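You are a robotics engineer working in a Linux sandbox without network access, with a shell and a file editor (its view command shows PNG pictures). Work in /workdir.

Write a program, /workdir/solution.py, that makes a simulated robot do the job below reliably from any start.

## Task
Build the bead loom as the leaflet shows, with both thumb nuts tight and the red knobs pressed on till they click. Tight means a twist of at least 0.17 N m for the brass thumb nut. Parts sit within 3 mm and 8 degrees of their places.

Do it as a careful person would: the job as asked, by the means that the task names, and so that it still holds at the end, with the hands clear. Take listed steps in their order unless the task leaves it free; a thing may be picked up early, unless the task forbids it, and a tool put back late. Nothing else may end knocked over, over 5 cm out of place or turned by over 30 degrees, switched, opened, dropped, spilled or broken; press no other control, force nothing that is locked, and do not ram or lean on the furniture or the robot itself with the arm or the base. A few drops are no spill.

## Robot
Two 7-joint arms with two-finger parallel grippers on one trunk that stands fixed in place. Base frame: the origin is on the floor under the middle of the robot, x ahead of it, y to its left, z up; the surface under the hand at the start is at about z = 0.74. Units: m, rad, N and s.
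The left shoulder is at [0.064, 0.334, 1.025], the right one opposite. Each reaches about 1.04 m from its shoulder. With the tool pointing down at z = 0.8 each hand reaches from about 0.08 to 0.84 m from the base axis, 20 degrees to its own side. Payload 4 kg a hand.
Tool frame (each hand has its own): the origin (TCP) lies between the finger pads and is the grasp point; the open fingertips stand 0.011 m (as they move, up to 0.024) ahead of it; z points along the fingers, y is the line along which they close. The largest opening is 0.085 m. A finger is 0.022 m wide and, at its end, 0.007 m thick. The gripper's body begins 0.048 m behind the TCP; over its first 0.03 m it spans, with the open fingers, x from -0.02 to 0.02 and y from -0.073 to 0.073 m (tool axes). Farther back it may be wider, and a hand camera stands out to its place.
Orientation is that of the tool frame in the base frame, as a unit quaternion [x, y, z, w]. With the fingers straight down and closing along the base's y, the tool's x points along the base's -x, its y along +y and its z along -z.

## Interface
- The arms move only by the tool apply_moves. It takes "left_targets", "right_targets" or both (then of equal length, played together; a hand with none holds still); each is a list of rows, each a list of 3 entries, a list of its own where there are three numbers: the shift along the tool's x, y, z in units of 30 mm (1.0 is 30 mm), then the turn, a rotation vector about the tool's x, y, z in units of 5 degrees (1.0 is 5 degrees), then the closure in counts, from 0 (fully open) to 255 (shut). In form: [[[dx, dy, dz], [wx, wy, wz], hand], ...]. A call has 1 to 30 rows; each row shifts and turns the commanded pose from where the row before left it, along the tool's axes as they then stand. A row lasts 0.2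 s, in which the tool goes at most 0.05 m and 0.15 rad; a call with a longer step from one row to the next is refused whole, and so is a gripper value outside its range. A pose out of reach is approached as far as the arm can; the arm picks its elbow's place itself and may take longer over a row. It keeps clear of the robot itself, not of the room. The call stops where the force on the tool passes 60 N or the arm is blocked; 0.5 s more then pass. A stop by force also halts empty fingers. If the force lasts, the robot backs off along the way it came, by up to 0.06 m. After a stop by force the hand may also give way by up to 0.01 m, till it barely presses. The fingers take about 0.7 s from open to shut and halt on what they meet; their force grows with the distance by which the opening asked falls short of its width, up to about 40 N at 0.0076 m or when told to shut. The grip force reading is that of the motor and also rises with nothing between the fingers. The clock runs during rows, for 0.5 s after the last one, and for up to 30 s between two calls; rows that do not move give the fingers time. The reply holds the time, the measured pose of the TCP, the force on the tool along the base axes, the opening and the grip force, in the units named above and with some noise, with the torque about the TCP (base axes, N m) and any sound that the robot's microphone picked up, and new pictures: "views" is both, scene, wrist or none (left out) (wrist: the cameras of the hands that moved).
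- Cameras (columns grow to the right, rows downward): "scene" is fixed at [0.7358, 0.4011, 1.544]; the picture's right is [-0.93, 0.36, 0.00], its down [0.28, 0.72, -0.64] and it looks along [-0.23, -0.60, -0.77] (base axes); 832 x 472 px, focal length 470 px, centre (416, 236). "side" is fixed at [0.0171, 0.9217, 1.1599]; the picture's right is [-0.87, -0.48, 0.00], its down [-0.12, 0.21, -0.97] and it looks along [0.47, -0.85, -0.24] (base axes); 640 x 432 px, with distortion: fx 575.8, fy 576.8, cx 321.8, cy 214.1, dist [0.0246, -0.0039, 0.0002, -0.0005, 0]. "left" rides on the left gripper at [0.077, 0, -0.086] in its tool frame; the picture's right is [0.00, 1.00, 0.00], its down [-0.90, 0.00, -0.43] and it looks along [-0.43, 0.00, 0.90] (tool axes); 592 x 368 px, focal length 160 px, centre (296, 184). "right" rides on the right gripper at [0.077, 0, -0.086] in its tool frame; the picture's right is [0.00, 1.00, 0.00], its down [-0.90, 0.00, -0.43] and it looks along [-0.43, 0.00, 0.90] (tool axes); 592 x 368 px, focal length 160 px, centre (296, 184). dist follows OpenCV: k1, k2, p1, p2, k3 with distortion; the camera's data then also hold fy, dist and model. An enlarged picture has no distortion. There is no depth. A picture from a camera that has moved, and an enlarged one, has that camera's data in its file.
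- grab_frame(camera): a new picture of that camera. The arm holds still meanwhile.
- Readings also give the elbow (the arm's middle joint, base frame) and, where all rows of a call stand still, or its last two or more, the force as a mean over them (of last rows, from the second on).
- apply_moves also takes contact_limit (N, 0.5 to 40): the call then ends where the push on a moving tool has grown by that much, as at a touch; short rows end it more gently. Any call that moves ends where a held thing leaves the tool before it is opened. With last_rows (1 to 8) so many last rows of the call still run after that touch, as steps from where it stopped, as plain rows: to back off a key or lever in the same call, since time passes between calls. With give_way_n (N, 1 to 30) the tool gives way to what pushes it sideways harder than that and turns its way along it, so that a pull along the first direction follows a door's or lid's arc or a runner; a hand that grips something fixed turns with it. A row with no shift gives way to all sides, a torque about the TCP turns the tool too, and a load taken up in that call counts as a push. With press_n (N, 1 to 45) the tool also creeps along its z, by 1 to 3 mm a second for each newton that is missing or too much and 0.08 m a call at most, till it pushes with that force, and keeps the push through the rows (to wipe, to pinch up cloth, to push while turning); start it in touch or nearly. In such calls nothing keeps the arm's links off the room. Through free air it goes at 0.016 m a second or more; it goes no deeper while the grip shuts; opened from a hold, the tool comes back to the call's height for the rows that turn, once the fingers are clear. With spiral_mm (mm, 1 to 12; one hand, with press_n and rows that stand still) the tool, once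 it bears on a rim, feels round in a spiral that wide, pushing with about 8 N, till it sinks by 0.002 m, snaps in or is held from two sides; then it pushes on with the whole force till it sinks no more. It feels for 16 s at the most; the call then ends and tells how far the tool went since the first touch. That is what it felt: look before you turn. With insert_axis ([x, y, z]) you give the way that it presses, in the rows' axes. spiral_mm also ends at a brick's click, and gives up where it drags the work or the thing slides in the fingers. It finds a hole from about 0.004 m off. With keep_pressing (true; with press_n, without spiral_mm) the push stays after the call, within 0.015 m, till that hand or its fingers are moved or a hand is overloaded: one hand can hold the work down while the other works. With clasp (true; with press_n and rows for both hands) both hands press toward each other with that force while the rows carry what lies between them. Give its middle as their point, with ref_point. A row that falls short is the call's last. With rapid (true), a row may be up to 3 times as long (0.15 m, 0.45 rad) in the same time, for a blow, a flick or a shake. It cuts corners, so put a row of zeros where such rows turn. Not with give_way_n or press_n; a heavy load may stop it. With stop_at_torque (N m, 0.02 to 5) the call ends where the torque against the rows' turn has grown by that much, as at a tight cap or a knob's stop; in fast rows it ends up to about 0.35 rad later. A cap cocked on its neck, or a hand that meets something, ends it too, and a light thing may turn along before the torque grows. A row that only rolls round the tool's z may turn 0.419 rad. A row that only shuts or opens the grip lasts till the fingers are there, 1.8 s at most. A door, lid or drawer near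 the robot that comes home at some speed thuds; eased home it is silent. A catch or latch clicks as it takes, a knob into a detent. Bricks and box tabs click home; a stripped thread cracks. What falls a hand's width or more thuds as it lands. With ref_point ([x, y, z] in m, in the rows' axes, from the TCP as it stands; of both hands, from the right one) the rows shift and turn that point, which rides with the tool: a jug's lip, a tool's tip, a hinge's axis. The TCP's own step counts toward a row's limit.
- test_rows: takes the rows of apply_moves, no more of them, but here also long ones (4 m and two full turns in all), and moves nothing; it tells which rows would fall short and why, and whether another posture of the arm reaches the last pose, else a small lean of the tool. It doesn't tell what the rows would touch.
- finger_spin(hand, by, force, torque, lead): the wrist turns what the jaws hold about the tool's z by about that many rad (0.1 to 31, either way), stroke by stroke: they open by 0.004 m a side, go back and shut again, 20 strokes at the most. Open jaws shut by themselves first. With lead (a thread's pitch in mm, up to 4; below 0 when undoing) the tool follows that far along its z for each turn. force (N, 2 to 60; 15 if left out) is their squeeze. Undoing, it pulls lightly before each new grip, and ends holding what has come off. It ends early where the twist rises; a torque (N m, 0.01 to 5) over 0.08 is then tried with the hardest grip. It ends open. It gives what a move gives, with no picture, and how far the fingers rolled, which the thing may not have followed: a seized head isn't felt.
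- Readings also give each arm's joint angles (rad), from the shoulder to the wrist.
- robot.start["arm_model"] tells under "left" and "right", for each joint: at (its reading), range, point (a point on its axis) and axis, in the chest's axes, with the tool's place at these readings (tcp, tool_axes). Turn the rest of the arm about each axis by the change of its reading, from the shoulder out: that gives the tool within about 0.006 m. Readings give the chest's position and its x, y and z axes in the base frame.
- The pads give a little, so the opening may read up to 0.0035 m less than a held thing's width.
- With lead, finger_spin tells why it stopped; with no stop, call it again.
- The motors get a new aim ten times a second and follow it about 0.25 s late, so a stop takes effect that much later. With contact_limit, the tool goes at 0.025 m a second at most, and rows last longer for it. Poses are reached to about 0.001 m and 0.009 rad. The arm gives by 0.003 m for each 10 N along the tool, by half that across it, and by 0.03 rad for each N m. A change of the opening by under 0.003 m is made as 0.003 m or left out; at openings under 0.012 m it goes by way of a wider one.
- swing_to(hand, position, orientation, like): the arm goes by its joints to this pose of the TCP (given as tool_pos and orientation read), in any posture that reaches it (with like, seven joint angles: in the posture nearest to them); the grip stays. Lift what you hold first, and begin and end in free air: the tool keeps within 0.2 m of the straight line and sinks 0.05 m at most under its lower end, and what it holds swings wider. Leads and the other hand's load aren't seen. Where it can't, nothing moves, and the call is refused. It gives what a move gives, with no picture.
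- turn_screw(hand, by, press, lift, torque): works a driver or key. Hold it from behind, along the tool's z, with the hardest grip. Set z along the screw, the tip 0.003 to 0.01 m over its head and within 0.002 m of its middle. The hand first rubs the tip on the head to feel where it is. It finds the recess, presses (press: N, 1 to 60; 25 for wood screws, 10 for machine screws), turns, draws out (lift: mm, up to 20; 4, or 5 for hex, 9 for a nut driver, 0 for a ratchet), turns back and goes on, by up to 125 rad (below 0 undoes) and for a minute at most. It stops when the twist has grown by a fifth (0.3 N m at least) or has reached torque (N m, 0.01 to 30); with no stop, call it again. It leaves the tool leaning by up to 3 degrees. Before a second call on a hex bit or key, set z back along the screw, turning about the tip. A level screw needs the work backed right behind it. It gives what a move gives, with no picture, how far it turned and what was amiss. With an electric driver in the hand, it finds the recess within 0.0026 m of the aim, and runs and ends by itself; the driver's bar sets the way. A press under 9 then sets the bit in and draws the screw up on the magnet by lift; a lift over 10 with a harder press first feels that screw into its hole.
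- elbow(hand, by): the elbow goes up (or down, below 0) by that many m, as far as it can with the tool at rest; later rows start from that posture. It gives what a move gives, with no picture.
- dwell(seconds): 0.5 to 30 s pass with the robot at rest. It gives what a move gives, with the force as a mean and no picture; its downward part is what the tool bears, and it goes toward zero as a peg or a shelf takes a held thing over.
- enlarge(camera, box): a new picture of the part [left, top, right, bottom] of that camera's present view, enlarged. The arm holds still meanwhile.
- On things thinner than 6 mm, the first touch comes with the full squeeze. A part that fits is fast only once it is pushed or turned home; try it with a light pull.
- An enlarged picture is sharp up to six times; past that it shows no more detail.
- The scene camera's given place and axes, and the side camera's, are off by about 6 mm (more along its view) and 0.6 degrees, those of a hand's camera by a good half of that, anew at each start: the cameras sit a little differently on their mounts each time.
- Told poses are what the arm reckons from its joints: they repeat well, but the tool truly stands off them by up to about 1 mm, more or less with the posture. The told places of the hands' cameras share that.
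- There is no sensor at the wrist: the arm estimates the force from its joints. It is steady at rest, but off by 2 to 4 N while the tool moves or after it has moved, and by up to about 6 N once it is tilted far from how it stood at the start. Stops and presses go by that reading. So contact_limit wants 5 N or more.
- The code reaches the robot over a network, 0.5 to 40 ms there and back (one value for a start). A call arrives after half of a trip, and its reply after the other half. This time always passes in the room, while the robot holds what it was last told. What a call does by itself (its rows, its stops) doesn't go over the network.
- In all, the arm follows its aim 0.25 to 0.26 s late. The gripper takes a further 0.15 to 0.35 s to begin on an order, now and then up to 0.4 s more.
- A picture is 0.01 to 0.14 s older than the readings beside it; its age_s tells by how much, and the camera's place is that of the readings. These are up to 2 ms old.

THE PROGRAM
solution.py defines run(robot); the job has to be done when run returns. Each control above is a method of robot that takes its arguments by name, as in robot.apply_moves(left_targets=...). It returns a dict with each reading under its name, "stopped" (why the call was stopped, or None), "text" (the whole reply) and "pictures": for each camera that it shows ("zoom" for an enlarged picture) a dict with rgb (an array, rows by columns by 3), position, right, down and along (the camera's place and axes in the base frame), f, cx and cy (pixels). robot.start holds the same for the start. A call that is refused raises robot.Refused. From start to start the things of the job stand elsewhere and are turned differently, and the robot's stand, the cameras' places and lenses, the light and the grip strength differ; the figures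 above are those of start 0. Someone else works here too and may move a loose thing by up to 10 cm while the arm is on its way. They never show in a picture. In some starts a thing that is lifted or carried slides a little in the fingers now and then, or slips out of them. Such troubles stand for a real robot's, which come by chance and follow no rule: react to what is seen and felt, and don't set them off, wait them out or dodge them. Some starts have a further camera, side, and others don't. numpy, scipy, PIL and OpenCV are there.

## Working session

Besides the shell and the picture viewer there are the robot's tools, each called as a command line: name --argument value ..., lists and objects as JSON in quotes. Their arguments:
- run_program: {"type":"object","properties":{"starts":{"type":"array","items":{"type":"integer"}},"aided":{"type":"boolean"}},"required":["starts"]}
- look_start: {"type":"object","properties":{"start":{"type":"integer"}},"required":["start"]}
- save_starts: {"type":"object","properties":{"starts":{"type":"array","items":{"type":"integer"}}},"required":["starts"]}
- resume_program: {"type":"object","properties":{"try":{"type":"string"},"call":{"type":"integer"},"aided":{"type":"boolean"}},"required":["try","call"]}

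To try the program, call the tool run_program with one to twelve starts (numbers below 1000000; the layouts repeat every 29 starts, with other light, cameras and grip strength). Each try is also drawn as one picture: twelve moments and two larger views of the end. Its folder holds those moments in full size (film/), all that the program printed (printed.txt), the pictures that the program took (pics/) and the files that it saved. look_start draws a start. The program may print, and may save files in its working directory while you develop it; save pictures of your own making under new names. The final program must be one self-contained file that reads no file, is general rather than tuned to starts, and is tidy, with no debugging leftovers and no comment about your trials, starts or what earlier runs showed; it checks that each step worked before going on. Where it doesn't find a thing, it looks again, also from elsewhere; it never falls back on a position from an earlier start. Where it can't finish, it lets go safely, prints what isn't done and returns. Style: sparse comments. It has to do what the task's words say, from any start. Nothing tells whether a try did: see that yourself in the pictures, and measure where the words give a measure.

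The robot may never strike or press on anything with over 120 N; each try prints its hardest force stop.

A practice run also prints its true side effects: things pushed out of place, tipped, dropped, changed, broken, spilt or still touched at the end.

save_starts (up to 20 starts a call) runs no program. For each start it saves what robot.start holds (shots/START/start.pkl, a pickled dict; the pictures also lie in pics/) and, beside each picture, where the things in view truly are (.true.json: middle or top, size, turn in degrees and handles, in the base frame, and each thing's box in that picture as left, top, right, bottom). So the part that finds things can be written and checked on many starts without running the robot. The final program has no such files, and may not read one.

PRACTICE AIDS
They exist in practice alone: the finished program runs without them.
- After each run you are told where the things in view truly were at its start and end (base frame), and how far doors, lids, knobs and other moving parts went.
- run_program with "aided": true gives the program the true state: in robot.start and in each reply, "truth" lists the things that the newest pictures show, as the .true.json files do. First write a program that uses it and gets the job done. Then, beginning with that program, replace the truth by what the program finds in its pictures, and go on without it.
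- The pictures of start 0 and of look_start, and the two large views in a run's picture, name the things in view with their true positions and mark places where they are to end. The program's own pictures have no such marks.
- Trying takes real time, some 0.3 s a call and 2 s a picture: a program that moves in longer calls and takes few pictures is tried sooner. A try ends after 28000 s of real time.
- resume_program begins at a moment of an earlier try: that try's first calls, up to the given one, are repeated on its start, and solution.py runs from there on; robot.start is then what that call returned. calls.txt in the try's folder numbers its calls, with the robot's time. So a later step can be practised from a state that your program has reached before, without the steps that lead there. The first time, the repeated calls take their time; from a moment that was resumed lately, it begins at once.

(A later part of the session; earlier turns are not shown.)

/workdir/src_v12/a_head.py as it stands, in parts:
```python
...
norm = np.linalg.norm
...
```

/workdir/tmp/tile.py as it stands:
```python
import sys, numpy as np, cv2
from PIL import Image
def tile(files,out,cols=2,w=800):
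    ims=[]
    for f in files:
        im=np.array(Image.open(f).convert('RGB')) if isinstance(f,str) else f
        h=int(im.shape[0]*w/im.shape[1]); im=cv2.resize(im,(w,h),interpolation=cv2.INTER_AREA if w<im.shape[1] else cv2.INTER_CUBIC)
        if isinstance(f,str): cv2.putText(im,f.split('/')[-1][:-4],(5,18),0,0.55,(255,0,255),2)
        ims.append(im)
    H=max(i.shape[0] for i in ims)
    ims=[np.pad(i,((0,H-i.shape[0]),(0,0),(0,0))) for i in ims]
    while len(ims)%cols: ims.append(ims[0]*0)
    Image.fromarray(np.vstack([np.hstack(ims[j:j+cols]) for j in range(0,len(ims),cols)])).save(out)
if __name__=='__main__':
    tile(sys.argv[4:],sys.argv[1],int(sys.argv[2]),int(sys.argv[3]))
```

```bash
cd /workdir; python3 - <<'E'
import numpy as np
D={186:"554 -227 -95;554 -227;539 -264;562 -303;540 -336;540 -336;545 -189;574 -155;557 -119;557 -119;545 -189;540 -336;539 -264;557 -119",
187:"429 -188 -41;429 -188;450 -223;494 -226;509 -263;344 -120;392 -172;382 -129;343 -120;509 -263;450 -222;509 -263;392 -172;343 -120",
188:"618 -223 -86;618 -224;608 -262;637 -297;620 -333;605 -114;603 -186;627 -148;606 -115;620 -333;608 -262;620 -333;603 -186;606 -115",
189:"479 -209 4;480 -209;519 -218;552 -189;589 -206;371 -221;442 -224;404 -199;371 -221;589 -206;442 -223;371 -221;518 -218;589 -206",
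190:"454 -122 -120;454 -122;425 -149;503 -64;396 -214;396 -214;463 -83;429 -193;504 -25;504 -24;425 -149;504 -25;462 -83;396 -214",
191:"517 -163 -176;517 -163;554 -148;444 -182;408 -166;408 -166;478 -154;592 -172;626 -150;626 -150;478 -154;408 -166;554 -148;626 -150",
192:"490 -164 122;489 -163;479 -125;438 -109;553 -253;436 -69;520 -190;517 -234;436 -69;552 -253;520 -190;436 -69;479 -126;553 -253",
193:"486 -169 -15;487 -169;520 -189;561 -174;591 -201;380 -146;447 -171;418 -136;379 -146;591 -202;447 -171;379 -146;520 -190;591 -201",
194:"460 -128 124;461 -128;449 -90;407 -74;526 -216;526 -216;491 -152;490 -197;403 -35;404 -35;491 -153;403 -35;449 -90;526 -216",
195:"447 -180 145;447 -180;422 -148;378 -149;360 -114;360 -114;485 -191;499 -234;540 -238;540 -238;422 -149;360 -114;485 -192;540 -238"}
B,C,R=(38,-12),(74,14),(109,-5)
W=[(0,0),B,C,R,R,B,C,R,R,B,R,B,R]
for k,s in D.items():
    r=[list(map(float,x.split())) for x in s.split(';')]; a=np.radians(r[0][2]); M=np.array([[np.cos(a),np.sin(a)],[-np.sin(a),np.cos(a)]])
    P=(np.array(r[1:])-r[0][:2])@M.T; P[:,0]=abs(P[:,0]); print(k,np.linalg.norm(P-W,axis=1).max().round(1),end='; ')
E
python3 tmp/tile.py tmp/ends.png 4 380 $(for d in runs/070_*; do ls $d/film/11_*; done)
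```

```text
186 1.8; 187 1.1; 188 1.2; 189 1.3; 190 1.1; 191 0.7; 192 1.4; 193 1.5; 194 1.0; 195 1.0; 
```

View /workdir/tmp/ends.png

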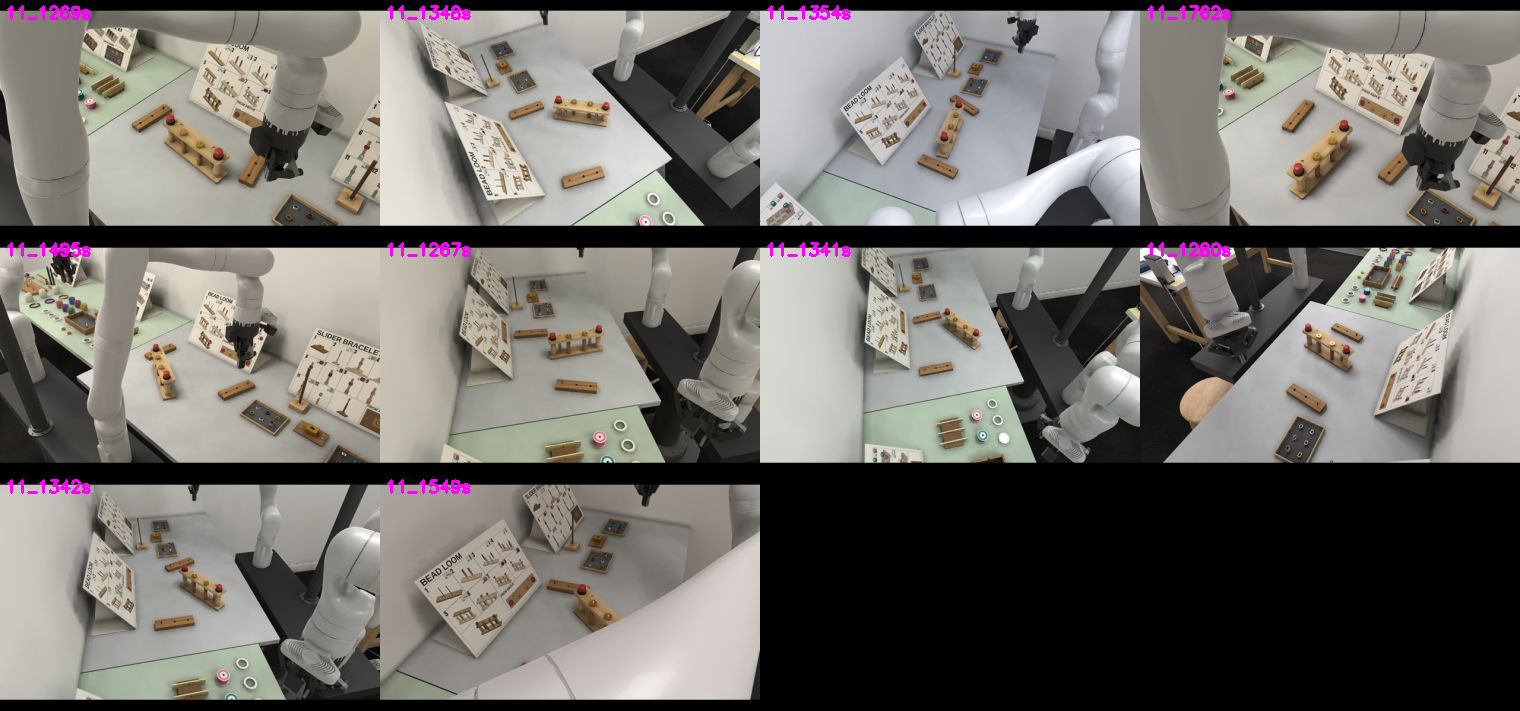

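```bash
cd /workdir && cmp solution.py tmp/final_v12.py; df -h . | tail -1
```

```text
/dev/vda        252G   19G   63G  24% /
```

run_program --starts '[580022,580023,580024,580025,580026,580027,580028,580029,580030,580031]'

```text
start 580022: the program ran to its end; ended at 1255 s after 838 calls; force stops 0; side effects: none; picture: runs/071_start580022/film.png
truly, at the start (base frame, m): bolted loom side middle [0.476, -0.138, 0.801], turned -76.0 degrees; plain loom side middle [0.72, -0.172, 0.746], turned 97.0 degrees; oak spacer tube middle [0.722, 0.01, 0.8], turned -90.0 degrees; spring comb middle [0.664, 0.011, 0.8], turned -90.0 degrees; warp roller middle [0.606, 0.011, 0.812], turned -90.0 degrees; black ratchet disc middle [0.494, 0.118, 0.744], turned 10.0 degrees; oak spacer tube middle [0.59, -0.388, 0.8], turned -106.0 degrees; spring comb middle [0.534, -0.373, 0.8], turned -106.0 degrees; warp roller middle [0.478, -0.357, 0.812], turned -106.0 degrees; black ratchet disc middle [0.661, -0.401, 0.744], turned 92.0 degrees; brass thumb nut middle [0.607, 0.142, 0.745], turned 132.0 degrees; red roller knob middle [0.671, 0.101, 0.75], turned -170.0 degrees; brass thumb nut middle [0.627, -0.149, 0.745], turned 94.0 degrees; red roller knob middle [0.817, -0.412, 0.75], turned -36.0 degrees; gold barrel bead middle [0.554, -0.536, 0.749], turned -110.0 degrees; silver ribbed spacer middle [0.554, -0.58, 0.748], turned -73.0 degrees
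truly, at the end (base frame, m): bolted loom side middle [0.466, -0.139, 0.801], turned -84.0 degrees; plain loom side middle [0.466, -0.139, 0.838], turned -83.0 degrees; oak spacer tube middle [0.458, -0.178, 0.792], turned -98.0 degrees; spring comb middle [0.488, -0.211, 0.792], turned -131.0 degrees; warp roller middle [0.474, -0.248, 0.804], turned -68.0 degrees; black ratchet disc middle [0.448, -0.032, 0.848], turned 12.0 degrees; oak spacer tube middle [0.449, -0.103, 0.792], turned -113.0 degrees; spring comb middle [0.472, -0.065, 0.792], turned -65.0 degrees; warp roller middle [0.449, -0.032, 0.804], turned -137.0 degrees; black ratchet disc middle [0.474, -0.248, 0.848], turned 96.0 degrees; brass thumb nut middle [0.458, -0.178, 0.849], turned 110.0 degrees; red roller knob middle [0.449, -0.032, 0.864], turned -167.0 degrees; brass thumb nut middle [0.45, -0.103, 0.849], turned 71.0 degrees; red roller knob middle [0.474, -0.248, 0.864], turned 40.0 degrees; white pot lid middle [0.397, 0.445, 0.745], turned -90.0 degrees; teal cord reel middle [0.487, 0.42, 0.757], turned -90.0 degrees
The loom is built. The nuts took 0.33 and 0.28 N m, and both knobs clicked.

start 580023: the program ran to its end; ended at 1306 s after 856 calls; force stops 0; side effects: none; picture: runs/071_start580023/film.png
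truly, at the start (base frame, m): bolted loom side middle [0.448, -0.215, 0.801], turned -74.0 degrees; plain loom side middle [0.725, -0.202, 0.746], turned -88.0 degrees; oak spacer tube middle [0.708, 0.041, 0.8], turned -112.0 degrees; spring comb middle [0.654, 0.063, 0.8], turned -112.0 degrees; warp roller middle [0.601, 0.085, 0.812], turned -112.0 degrees; black ratchet disc middle [0.406, 0.05, 0.744], turned 25.0 degrees; oak spacer tube middle [0.673, -0.407, 0.8], turned -104.0 degrees; spring comb middle [0.616, -0.393, 0.8], turned -104.0 degrees; warp roller middle [0.56, -0.379, 0.812], turned -104.0 degrees; black ratchet disc middle [0.607, -0.298, 0.744], turned -56.0 degrees; brass thumb nut middle [0.559, -0.084, 0.745], turned -50.0 degrees; red roller knob middle [0.478, 0.031, 0.75], turned 179.0 degrees; brass thumb nut middle [0.655, -0.168, 0.745], turned -55.0 degrees; red roller knob middle [0.673, -0.473, 0.75], turned -56.0 degrees; gold barrel bead middle [0.554, -0.536, 0.749], turned -110.0 degrees; silver ribbed spacer middle [0.554, -0.58, 0.748], turned -73.0 degrees
truly, at the end (base frame, m): bolted loom side middle [0.44, -0.214, 0.801], turned -80.0 degrees; plain loom side middle [0.439, -0.214, 0.838], turned -80.0 degrees; oak spacer tube middle [0.433, -0.254, 0.792], turned -116.0 degrees; spring comb middle [0.466, -0.285, 0.792], turned -132.0 degrees; warp roller middle [0.453, -0.323, 0.804], turned -94.0 degrees; black ratchet disc middle [0.453, -0.323, 0.848], turned 20.0 degrees; oak spacer tube middle [0.422, -0.179, 0.792], turned -110.0 degrees; spring comb middle [0.441, -0.139, 0.792], turned -58.0 degrees; warp roller middle [0.416, -0.107, 0.804], turned -135.0 degrees; black ratchet disc middle [0.416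, -0.107, 0.848], turned -32.0 degrees; brass thumb nut middle [0.434, -0.254, 0.849], turned -67.0 degrees; red roller knob middle [0.416, -0.107, 0.864], turned 178.0 degrees; brass thumb nut middle [0.421, -0.179, 0.849], turned -78.0 degrees; red roller knob middle [0.453, -0.323, 0.864], turned -56.0 degrees; white pot lid middle [0.397, 0.445, 0.745], turned -90.0 degrees; teal cord reel middle [0.487, 0.42, 0.757], turned -90.0 degrees
Setback: the thumb nut is not where it was.
Setback: the ratchet disc slipped out of the fingers.
The loom is built. The nuts took 0.39 and 0.29 N m, and both knobs clicked.

start 580024: the program ran to its end; ended at 1251 s after 815 calls; force stops 0; side effects: none; picture: runs/071_start580024/film.png
truly, at the start (base frame, m): bolted loom side middle [0.39, -0.428, 0.801], turned 100.0 degrees; plain loom side middle [0.682, -0.18, 0.746], turned 95.0 degrees; oak spacer tube middle [0.727, 0.032, 0.8], turned -92.0 degrees; spring comb middle [0.669, 0.034, 0.8], turned -92.0 degrees; warp roller middle [0.611, 0.035, 0.812], turned -92.0 degrees; black ratchet disc middle [0.536, 0.067, 0.744], turned -158.0 degrees; oak spacer tube middle [0.711, -0.404, 0.8], turned -79.0 degrees; spring comb middle [0.654, -0.414, 0.8], turned -79.0 degrees; warp roller middle [0.597, -0.425, 0.812], turned -79.0 degrees; black ratchet disc middle [0.584, -0.249, 0.744], turned -138.0 degrees; brass thumb nut middle [0.442, -0.176, 0.745], turned -30.0 degrees; red roller knob middle [0.581, 0.158, 0.75], turned -21.0 degrees; brass thumb nut middle [0.531, -0.168, 0.745], turned -155.0 degrees; red roller knob middle [0.442, -0.233, 0.75], turned -139.0 degrees; gold barrel bead middle [0.554, -0.536, 0.749], turned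 -110.0 degrees; silver ribbed spacer middle [0.554, -0.58, 0.748], turned -73.0 degrees
truly, at the end (base frame, m): bolted loom side middle [0.38, -0.431, 0.801], turned 94.0 degrees; plain loom side middle [0.38, -0.431, 0.838], turned 94.0 degrees; oak spacer tube middle [0.389, -0.393, 0.792], turned -98.0 degrees; spring comb middle [0.361, -0.359, 0.792], turned -115.0 degrees; warp roller middle [0.378, -0.322, 0.804], turned -69.0 degrees; black ratchet disc middle [0.378, -0.322, 0.848], turned -164.0 degrees; oak spacer tube middle [0.396, -0.469, 0.792], turned -86.0 degrees; spring comb middle [0.372, -0.506, 0.792], turned -37.0 degrees; warp roller middle [0.394, -0.54, 0.804], turned -101.0 degrees; black ratchet disc middle [0.394, -0.54, 0.848], turned -143.0 degrees; brass thumb nut middle [0.39, -0.393, 0.849], turned -100.0 degrees; red roller knob middle [0.378, -0.322, 0.864], turned -22.0 degrees; brass thumb nut middle [0.395, -0.468, 0.849], turned 161.0 degrees; red roller knob middle [0.394, -0.54, 0.864], turned -141.0 degrees; white pot lid middle [0.397, 0.445, 0.745], turned -90.0 degrees; teal cord reel middle [0.487, 0.42, 0.757], turned -90.0 degrees
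The loom is built. The nuts took 0.39 and 0.32 N m, and both knobs clicked.

start 580025: the program ran to its end; ended at 1317 s after 894 calls; force stops 0; side effects: none; picture: runs/071_start580025/film.png
truly, at the start (base frame, m): bolted loom side middle [0.482, -0.257, 0.801], turned -16.0 degrees; plain loom side middle [0.701, -0.325, 0.746], turned -97.0 degrees; oak spacer tube middle [0.717, -0.066, 0.8], turned -111.0 degrees; spring comb middle [0.663, -0.045, 0.8], turned -111.0 degrees; warp roller middle [0.609, -0.025, 0.812], turned -111.0 degrees; black ratchet disc middle [0.597, 0.051, 0.744], turned 82.0 degrees; oak spacer tube middle [0.603, -0.515, 0.8], turned -80.0 degrees; spring comb middle [0.546, -0.525, 0.8], turned -80.0 degrees; warp roller middle [0.489, -0.535, 0.812], turned -80.0 degrees; black ratchet disc middle [0.612, -0.36, 0.744], turned -18.0 degrees; brass thumb nut middle [0.529, -0.02, 0.745], turned 57.0 degrees; red roller knob middle [0.518, -0.135, 0.75], turned 65.0 degrees; brass thumb nut middle [0.717, -0.538, 0.745], turned -163.0 degrees; red roller knob middle [0.561, -0.422, 0.75], turned 3.0 degrees; oak parts rack middle [0.546, -0.525, 0.758], turned -80.0 degrees; gold barrel bead middle [0.554, -0.636, 0.749], turned -110.0 degrees
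truly, at the end (base frame, m): bolted loom side middle [0.483, -0.256, 0.801], turned -18.0 degrees; plain loom side middle [0.483, -0.256, 0.838], turned -17.0 degrees; oak spacer tube middle [0.515, -0.279, 0.792], turned -113.0 degrees; spring comb middle [0.558, -0.265, 0.792], turned -112.0 degrees; warp roller middle [0.378, -0.228, 0.804], turned -117.0 degrees; black ratchet disc middle [0.378, -0.228, 0.848], turned 78.0 degrees; oak spacer tube middle [0.443, -0.256, 0.792], turned -82.0 degrees; spring comb middle [0.417, -0.22, 0.792], turned -94.0 degrees; warp roller middle [0.585, -0.293, 0.804], turned -89.0 degrees; black ratchet disc middle [0.586, -0.293, 0.848], turned -29.0 degrees; brass thumb nut middle [0.443, -0.256, 0.849], turned 35.0 degrees; red roller knob middle [0.585, -0.293, 0.864], turned 65.0 degrees; brass thumb nut middle [0.515, -0.279, 0.849], turned 146.0 degrees; red roller knob middle [0.378, -0.228, 0.864], turned 6.0 degrees; oak parts rack middle [0.546, -0.525, 0.758], turned -80.0 degrees; gold barrel bead middle [0.554, -0.636, 0.749], turned -110.0 degrees
Setback: the thumb nut is not where it was.
Setback: the thumb nut slipped out of the fingers.
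The loom is built. The nuts took 0.35 and 0.28 N m, and both knobs clicked.

start 580026: the program ran to its end; ended at 1355 s after 909 calls; force stops 0; side effects: none; picture: runs/071_start580026/film.png
truly, at the start (base frame, m): bolted loom side middle [0.628, -0.175, 0.801], turned -88.0 degrees; plain loom side middle [0.718, -0.172, 0.746], turned -86.0 degrees; oak spacer tube middle [0.73, 0.028, 0.8], turned -102.0 degrees; spring comb middle [0.673, 0.04, 0.8], turned -102.0 degrees; warp roller middle [0.616, 0.052, 0.812], turned -102.0 degrees; black ratchet disc middle [0.532, -0.016, 0.744], turned -117.0 degrees; oak spacer tube middle [0.718, -0.357, 0.8], turned -81.0 degrees; spring comb middle [0.661, -0.365, 0.8], turned -81.0 degrees; warp roller middle [0.604, -0.374, 0.812], turned -81.0 degrees; black ratchet disc middle [0.434, -0.4, 0.744], turned -91.0 degrees; brass thumb nut middle [0.468, 0.021, 0.745], turned -12.0 degrees; red roller knob middle [0.463, 0.164, 0.75], turned 68.0 degrees; brass thumb nut middle [0.489, -0.211, 0.745], turned 13.0 degrees; red roller knob middle [0.48, -0.158, 0.75], turned 79.0 degrees; oak parts rack middle [0.661, -0.365, 0.758], turned -81.0 degrees; gold barrel bead middle [0.604, -0.536, 0.749], turned -110.0 degrees
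truly, at the end (base frame, m): bolted loom side middle [0.617, -0.172, 0.801], turned -98.0 degrees; plain loom side middle [0.617, -0.172, 0.838], turned -98.0 degrees; oak spacer tube middle [0.6, -0.208, 0.792], turned -113.0 degrees; spring comb middle [0.62, -0.248, 0.792], turned -158.0 degrees; warp roller middle [0.627, -0.064, 0.804], turned -170.0 degrees; black ratchet disc middle [0.597, -0.28, 0.848], turned -94.0 degrees; oak spacer tube middle [0.61, -0.133, 0.792], turned -91.0 degrees; spring comb middle [0.641, -0.101, 0.792], turned -57.0 degrees; warp roller middle [0.597, -0.28, 0.804], turned -33.0 degrees; black ratchet disc middle [0.627, -0.063, 0.848], turned -84.0 degrees; brass thumb nut middle [0.61, -0.133, 0.849], turned -43.0 degrees; red roller knob middle [0.627, -0.064, 0.864], turned 65.0 degrees; brass thumb nut middle [0.599, -0.208, 0.849], turned -11.0 degrees; red roller knob middle [0.597, -0.28, 0.864], turned 76.0 degrees; white pot lid middle [0.447, 0.445, 0.745], turned -90.0 degrees; teal cord reel middle [0.537, 0.42, 0.757], turned -90.0 degrees
The loom is built. The nuts took 0.39 and 0.29 N m, and both knobs clicked.

start 580027: the program ran to its end; ended at 1389 s after 886 calls; force stops 0; side effects: none; picture: runs/071_start580027/film.png
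truly, at the start (base frame, m): bolted loom side middle [0.431, -0.107, 0.801], turned -11.0 degrees; plain loom side middle [0.694, -0.184, 0.746], turned 78.0 degrees; oak spacer tube middle [0.736, 0.014, 0.8], turned -89.0 degrees; spring comb middle [0.678, 0.013, 0.8], turned -89.0 degrees; warp roller middle [0.62, 0.012, 0.812], turned -89.0 degrees; black ratchet disc middle [0.407, 0.065, 0.744], turned 84.0 degrees; oak spacer tube middle [0.701, -0.406, 0.8], turned -103.0 degrees; spring comb middle [0.644, -0.393, 0.8], turned -103.0 degrees; warp roller middle [0.588, -0.38, 0.812], turned -103.0 degrees; black ratchet disc middle [0.8, -0.512, 0.744], turned -63.0 degrees; brass thumb nut middle [0.692, 0.16, 0.745], turned -97.0 degrees; red roller knob middle [0.514, 0.074, 0.75], turned -22.0 degrees; brass thumb nut middle [0.593, -0.282, 0.745], turned -40.0 degrees; red roller knob middle [0.436, -0.456, 0.75], turned 125.0 degrees; gold barrel bead middle [0.554, -0.536, 0.749], turned -110.0 degrees; silver ribbed spacer middle [0.554, -0.58, 0.748], turned -73.0 degrees
truly, at the end (base frame, m): bolted loom side middle [0.437, -0.112, 0.801], turned -17.0 degrees; plain loom side middle [0.436, -0.112, 0.838], turned -17.0 degrees; oak spacer tube middle [0.47, -0.135, 0.792], turned -94.0 degrees; spring comb middle [0.512, -0.12, 0.792], turned -88.0 degrees; warp roller middle [0.54, -0.149, 0.804], turned -152.0 degrees; black ratchet disc middle [0.331, -0.085, 0.848], turned 80.0 degrees; oak spacer tube middle [0.397, -0.113, 0.792], turned -110.0 degrees; spring comb middle [0.37, -0.077, 0.792], turned -125.0 degrees; warp roller middle [0.331, -0.085, 0.804], turned -88.0 degrees; black ratchet disc middle [0.54, -0.148, 0.848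], turned -27.0 degrees; brass thumb nut middle [0.47, -0.135, 0.849], turned -116.0 degrees; red roller knob middle [0.331, -0.085, 0.864], turned -24.0 degrees; brass thumb nut middle [0.397, -0.113, 0.849], turned -66.0 degrees; red roller knob middle [0.54, -0.149, 0.864], turned 127.0 degrees; white pot lid middle [0.397, 0.445, 0.745], turned -90.0 degrees; teal cord reel middle [0.487, 0.42, 0.757], turned -90.0 degrees
Setback: the plain side slipped out of the fingers.
Setback: the plain side is not where it was.
Setback: the thumb nut slipped out of the fingers.
The loom is built. The nuts took 0.29 and 0.31 N m, and both knobs clicked.

start 580028: the program ran to its end; ended at 1541 s after 994 calls; force stops 0; side effects: none; picture: runs/071_start580028/film.png
truly, at the start (base frame, m): bolted loom side middle [0.59, -0.138, 0.801], turned 106.0 degrees; plain loom side middle [0.773, -0.11, 0.746], turned 95.0 degrees; oak spacer tube middle [0.731, 0.084, 0.8], turned -92.0 degrees; spring comb middle [0.673, 0.086, 0.8], turned -92.0 degrees; warp roller middle [0.615, 0.089, 0.812], turned -92.0 degrees; black ratchet disc middle [0.717, 0.185, 0.744], turned 20.0 degrees; oak spacer tube middle [0.668, -0.369, 0.8], turned -104.0 degrees; spring comb middle [0.612, -0.354, 0.8], turned -104.0 degrees; warp roller middle [0.556, -0.34, 0.812], turned -104.0 degrees; black ratchet disc middle [0.737, -0.297, 0.744], turned 89.0 degrees; brass thumb nut middle [0.574, 0.191, 0.745], turned 176.0 degrees; red roller knob middle [0.81, 0.079, 0.75], turned -26.0 degrees; brass thumb nut middle [0.736, -0.368, 0.745], turned -168.0 degrees; red roller knob middle [0.857, -0.433, 0.75], turned -46.0 degrees; white pot lid middle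 [0.497, 0.495, 0.745], turned -90.0 degrees; teal cord reel middle [0.587, 0.47, 0.757], turned -90.0 degrees
truly, at the end (base frame, m): bolted loom side middle [0.586, -0.136, 0.801], turned 104.0 degrees; plain loom side middle [0.586, -0.137, 0.838], turned 104.0 degrees; oak spacer tube middle [0.589, -0.097, 0.792], turned -95.0 degrees; spring comb middle [0.554, -0.068, 0.792], turned -152.0 degrees; warp roller middle [0.564, -0.029, 0.804], turned -54.0 degrees; black ratchet disc middle [0.564, -0.029, 0.848], turned 12.0 degrees; oak spacer tube middle [0.608, -0.17, 0.792], turned -103.0 degrees; spring comb middle [0.591, -0.211, 0.792], turned -59.0 degrees; warp roller middle [0.619, -0.241, 0.804], turned -135.0 degrees; black ratchet disc middle [0.619, -0.24, 0.848], turned 87.0 degrees; brass thumb nut middle [0.589, -0.096, 0.849], turned 158.0 degrees; red roller knob middle [0.564, -0.029, 0.864], turned -96.0 degrees; brass thumb nut middle [0.607, -0.17, 0.849], turned 170.0 degrees; red roller knob middle [0.619, -0.241, 0.864], turned -43.0 degrees; white pot lid middle [0.497, 0.495, 0.745], turned -90.0 degrees; white pot lid middle [0.497, 0.415, 0.745], turned -90.0 degrees
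Setback: the roller does not go home.
Setback: the thumb nut is not where it was.
The loom is built. The nuts took 0.29 and 0.38 N m, and both knobs clicked.

start 580029: the program ran to its end; ended at 1294 s after 846 calls; force stops 0; side effects: none; picture: runs/071_start580029/film.png
truly, at the start (base frame, m): bolted loom side middle [0.448, -0.181, 0.801], turned -22.0 degrees; plain loom side middle [0.693, -0.151, 0.746], turned -87.0 degrees; oak spacer tube middle [0.607, -0.013, 0.8], turned -80.0 degrees; spring comb middle [0.55, -0.023, 0.8], turned -80.0 degrees; warp roller middle [0.493, -0.033, 0.812], turned -80.0 degrees; black ratchet disc middle [0.685, 0.112, 0.744], turned -73.0 degrees; oak spacer tube middle [0.632, -0.416, 0.8], turned -94.0 degrees; spring comb middle [0.574, -0.412, 0.8], turned -94.0 degrees; warp roller middle [0.516, -0.408, 0.812], turned -94.0 degrees; black ratchet disc middle [0.615, -0.209, 0.744], turned -18.0 degrees; brass thumb nut middle [0.368, 0.098, 0.745], turned 140.0 degrees; red roller knob middle [0.809, 0.093, 0.75], turned 109.0 degrees; brass thumb nut middle [0.615, -0.34, 0.745], turned 101.0 degrees; red roller knob middle [0.51, -0.332, 0.75], turned -152.0 degrees; crystal barrel middle [0.554, -0.624, 0.754], turned -77.0 degrees; silver ribbed spacer middle [0.554, -0.58, 0.748], turned -73.0 degrees
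truly, at the end (base frame, m): bolted loom side middle [0.448, -0.183, 0.801], turned -26.0 degrees; plain loom side middle [0.448, -0.183, 0.838], turned -26.0 degrees; oak spacer tube middle [0.409, -0.178, 0.792], turned -81.0 degrees; spring comb middle [0.521, -0.203, 0.792], turned -84.0 degrees; warp roller middle [0.545, -0.235, 0.804], turned -157.0 degrees; black ratchet disc middle [0.348, -0.141, 0.848], turned -68.0 degrees; oak spacer tube middle [0.478, -0.21, 0.792], turned -94.0 degrees; spring comb middle [0.388, -0.138, 0.792], turned -122.0 degrees; warp roller middle [0.348, -0.141, 0.804], turned -93.0 degrees; black ratchet disc middle [0.545, -0.235, 0.848], turned -24.0 degrees; brass thumb nut middle [0.409, -0.178, 0.849], turned 111.0 degrees; red roller knob middle [0.545, -0.235, 0.864], turned -38.0 degrees; brass thumb nut middle [0.478, -0.21, 0.849], turned 74.0 degrees; red roller knob middle [0.348, -0.141, 0.864], turned -153.0 degrees; white pot lid middle [0.397, 0.445, 0.745], turned -90.0 degrees; teal cord reel middle [0.487, 0.42, 0.757], turned -90.0 degrees
Setback: the knob slipped out of the fingers.
The loom is built. The nuts took 0.42 and 0.40 N m, and both knobs clicked.

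start 580030: the program ran to its end; ended at 1796 s after 1043 calls; force stops 0; side effects: none; picture: runs/071_start580030/film.png
truly, at the start (base frame, m): bolted loom side middle [0.572, -0.172, 0.801], turned -96.0 degrees; plain loom side middle [0.668, -0.18, 0.746], turned -91.0 degrees; oak spacer tube middle [0.622, 0.048, 0.8], turned -74.0 degrees; spring comb middle [0.566, 0.032, 0.8], turned -74.0 degrees; warp roller middle [0.51, 0.016, 0.812], turned -74.0 degrees; black ratchet disc middle [0.395, 0.094, 0.744], turned -131.0 degrees; oak spacer tube middle [0.677, -0.39, 0.8], turned -92.0 degrees; spring comb middle [0.619, -0.388, 0.8], turned -92.0 degrees; warp roller middle [0.561, -0.386, 0.812], turned -92.0 degrees; black ratchet disc middle [0.377, -0.263, 0.744], turned 119.0 degrees; brass thumb nut middle [0.669, 0.15, 0.745], turned -174.0 degrees; red roller knob middle [0.744, 0.098, 0.75], turned 146.0 degrees; brass thumb nut middle [0.762, -0.42, 0.745], turned 132.0 degrees; red roller knob middle [0.455, -0.225, 0.75], turned 46.0 degrees; oak parts rack middle [0.566, 0.032, 0.758], turned -74.0 degrees; gold barrel bead middle [0.554, -0.536, 0.749], turned -110.0 degrees
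truly, at the end (base frame, m): bolted loom side middle [0.561, -0.173, 0.801], turned -101.0 degrees; plain loom side middle [0.561, -0.173, 0.838], turned -101.0 degrees; oak spacer tube middle [0.557, -0.134, 0.792], turned -81.0 degrees; spring comb middle [0.56, -0.248, 0.792], turned 97.0 degrees; warp roller middle [0.535, -0.279, 0.804], turned -86.0 degrees; black ratchet disc middle [0.577, -0.064, 0.848], turned -132.0 degrees; oak spacer tube middle [0.542, -0.208, 0.792], turned -2.0 degrees; spring comb middle [0.589, -0.103, 0.792], turned 65.0 degrees; warp roller middle [0.577, -0.065, 0.804], turned -145.0 degrees; black ratchet disc middle [0.535, -0.279, 0.848], turned 114.0 degrees; brass thumb nut middle [0.542, -0.208, 0.849], turned 158.0 degrees; red roller knob middle [0.535, -0.279, 0.864], turned 147.0 degrees; brass thumb nut middle [0.556, -0.133, 0.849], turned -172.0 degrees; red roller knob middle [0.577, -0.065, 0.864], turned 47.0 degrees; white pot lid middle [0.397, 0.445, 0.745], turned -90.0 degrees; teal cord reel middle [0.487, 0.42, 0.757], turned -90.0 degrees
Setback: the spacer slipped out of the fingers.
Setback: the comb slipped out of the fingers.
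Setback: the comb slipped out of the fingers.
The loom is built. The nuts took 0.31 and 0.42 N m, and both knobs clicked.

start 580031: the program ran to its end; ended at 1313 s after 844 calls; force stops 0; side effects: none; picture: runs/071_start580031/film.png
truly, at the start (base frame, m): bolted loom side middle [0.471, 0.076, 0.801], turned -171.0 degrees; plain loom side middle [0.635, -0.272, 0.746], turned -91.0 degrees; oak spacer tube middle [0.597, -0.021, 0.8], turned -80.0 degrees; spring comb middle [0.54, -0.031, 0.8], turned -80.0 degrees; warp roller middle [0.482, -0.041, 0.812], turned -80.0 degrees; black ratchet disc middle [0.746, 0.07, 0.744], turned -87.0 degrees; oak spacer tube middle [0.635, -0.459, 0.8], turned -93.0 degrees; spring comb middle [0.577, -0.456, 0.8], turned -93.0 degrees; warp roller middle [0.519, -0.453, 0.812], turned -93.0 degrees; black ratchet disc middle [0.738, -0.45, 0.744], turned 170.0 degrees; brass thumb nut middle [0.666, -0.105, 0.745], turned -143.0 degrees; red roller knob middle [0.736, -0.086, 0.75], turned 165.0 degrees; brass thumb nut middle [0.47, -0.2, 0.745], turned 42.0 degrees; red roller knob middle [0.795, -0.518, 0.75], turned 126.0 degrees; oak parts rack middle [0.54, -0.031, 0.758], turned -80.0 degrees; oak parts rack middle [0.577, -0.456, 0.758], turned -93.0 degrees
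truly, at the end (base frame, m): bolted loom side middle [0.47, 0.07, 0.801], turned -175.0 degrees; plain loom side middle [0.471, 0.07, 0.838], turned -175.0 degrees; oak spacer tube middle [0.508, 0.086, 0.792], turned -86.0 degrees; spring comb middle [0.397, 0.05, 0.792], turned -54.0 degrees; warp roller middle [0.361, 0.066, 0.804], turned -128.0 degrees; black ratchet disc middle [0.362, 0.066, 0.848], turned -69.0 degrees; oak spacer tube middle [0.432, 0.079, 0.792], turned -92.0 degrees; spring comb middle [0.545, 0.063, 0.792], turned -98.0 degrees; warp roller middle [0.579, 0.085, 0.804], turned -55.0 degrees; black ratchet disc middle [0.578, 0.085, 0.848], turned -86.0 degrees; brass thumb nut middle [0.507, 0.085, 0.849], turned -165.0 degrees; red roller knob middle [0.361, 0.066, 0.864], turned 169.0 degrees; brass thumb nut middle [0.431, 0.079, 0.849], turned 18.0 degrees; red roller knob middle [0.579, 0.085, 0.864], turned 129.0 degrees; gold barrel bead middle [0.554, -0.586, 0.749], turned -110.0 degrees; white pot lid middle [0.397, 0.395, 0.745], turned -90.0 degrees
The loom is built. The nuts took 0.26 and 0.41 N m, and both knobs clicked.
```

```bash
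cd /workdir; cmp solution.py runs/071_start580031/solution.py && cmp solution.py runs/070_start186/solution.py && echo same file; cat runs/07[01]_*/printed.txt | grep Setback | sed -E 's/.*(slipped|not where|go home).*/\1/' | sort | uniq -c; echo "tries with slips: $(grep -l slipped runs/07[01]_*/printed.txt | wc -l)"; cat runs/07[01]_*/printed.txt | grep -oE "0\.[0-9]+" | sort | sed -n '1p;$p'; python3 - <<'E'
import numpy as np
D={22:"466 -139 -84;466 -139;458 -178;488 -211;474 -248;448 -32;449 -103;472 -65;449 -32;474 -248;458 -178;449 -32;450 -103;474 -248",
23:"440 -214 -80;439 -214;433 -254;466 -285;453 -323;453 -323;422 -179;441 -139;416 -107;416 -107;434 -254;416 -107;421 -179;453 -323",
24:"380 -431 94;380 -431;389 -393;361 -359;378 -322;378 -322;396 -469;372 -506;394 -540;394 -540;390 -393;378 -322;395 -468;394 -540",
25:"483 -256 -18;483 -256;515 -279;558 -265;378 -228;378 -228;443 -256;417 -220;585 -293;586 -293;443 -256;585 -293;515 -279;378 -228",
26:"617 -172 -98;617 -172;600 -208;620 -248;627 -64;597 -280;610 -133;641 -101;597 -280;627 -63;610 -133;627 -64;599 -208;597 -280",
27:"437 -112 -17;436 -112;470 -135;512 -120;540 -149;331 -85;397 -113;370 -77;331 -85;540 -148;470 -135;331 -85;397 -113;540 -149",
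28:"586 -136 104;586 -137;589 -97;554 -68;564 -29;564 -29;608 -170;591 -211;619 -241;619 -240;589 -96;564 -29;607 -170;619 -241",
29:"448 -183 -26;448 -183;409 -178;521 -203;545 -235;348 -141;478 -210;388 -138;348 -141;545 -235;409 -178;545 -235;478 -210;348 -141",
30:"561 -173 -101;561 -173;557 -134;560 -248;535 -279;577 -64;542 -208;589 -103;577 -65;535 -279;542 -208;535 -279;556 -133;577 -65",
31:"470 70 -175;471 70;508 86;397 50;361 66;362 66;432 79;545 63;579 85;578 85;507 85;361 66;431 79;579 85"}
B,C,R=(38,-12),(74,14),(109,-5)
W=[(0,0),B,C,R,R,B,C,R,R,B,R,B,R]
for k,s in D.items():
    r=[list(map(float,x.split())) for x in s.split(';')]; a=np.radians(r[0][2]); M=np.array([[np.cos(a),np.sin(a)],[-np.sin(a),np.cos(a)]])
    P=(np.array(r[1:])-r[0][:2])@M.T; P[:,0]=abs(P[:,0]); print(k,np.linalg.norm(P-W,axis=1).max().round(1),end='; ')
E
```

```text
same file
      1 go home
      6 not where
     14 slipped
tries with slips: 9
0.26
0.42
22 1.9; 23 1.8; 24 1.7; 25 1.7; 26 1.0; 27 1.0; 28 1.9; 29 1.3; 30 1.1; 31 1.4; 
```

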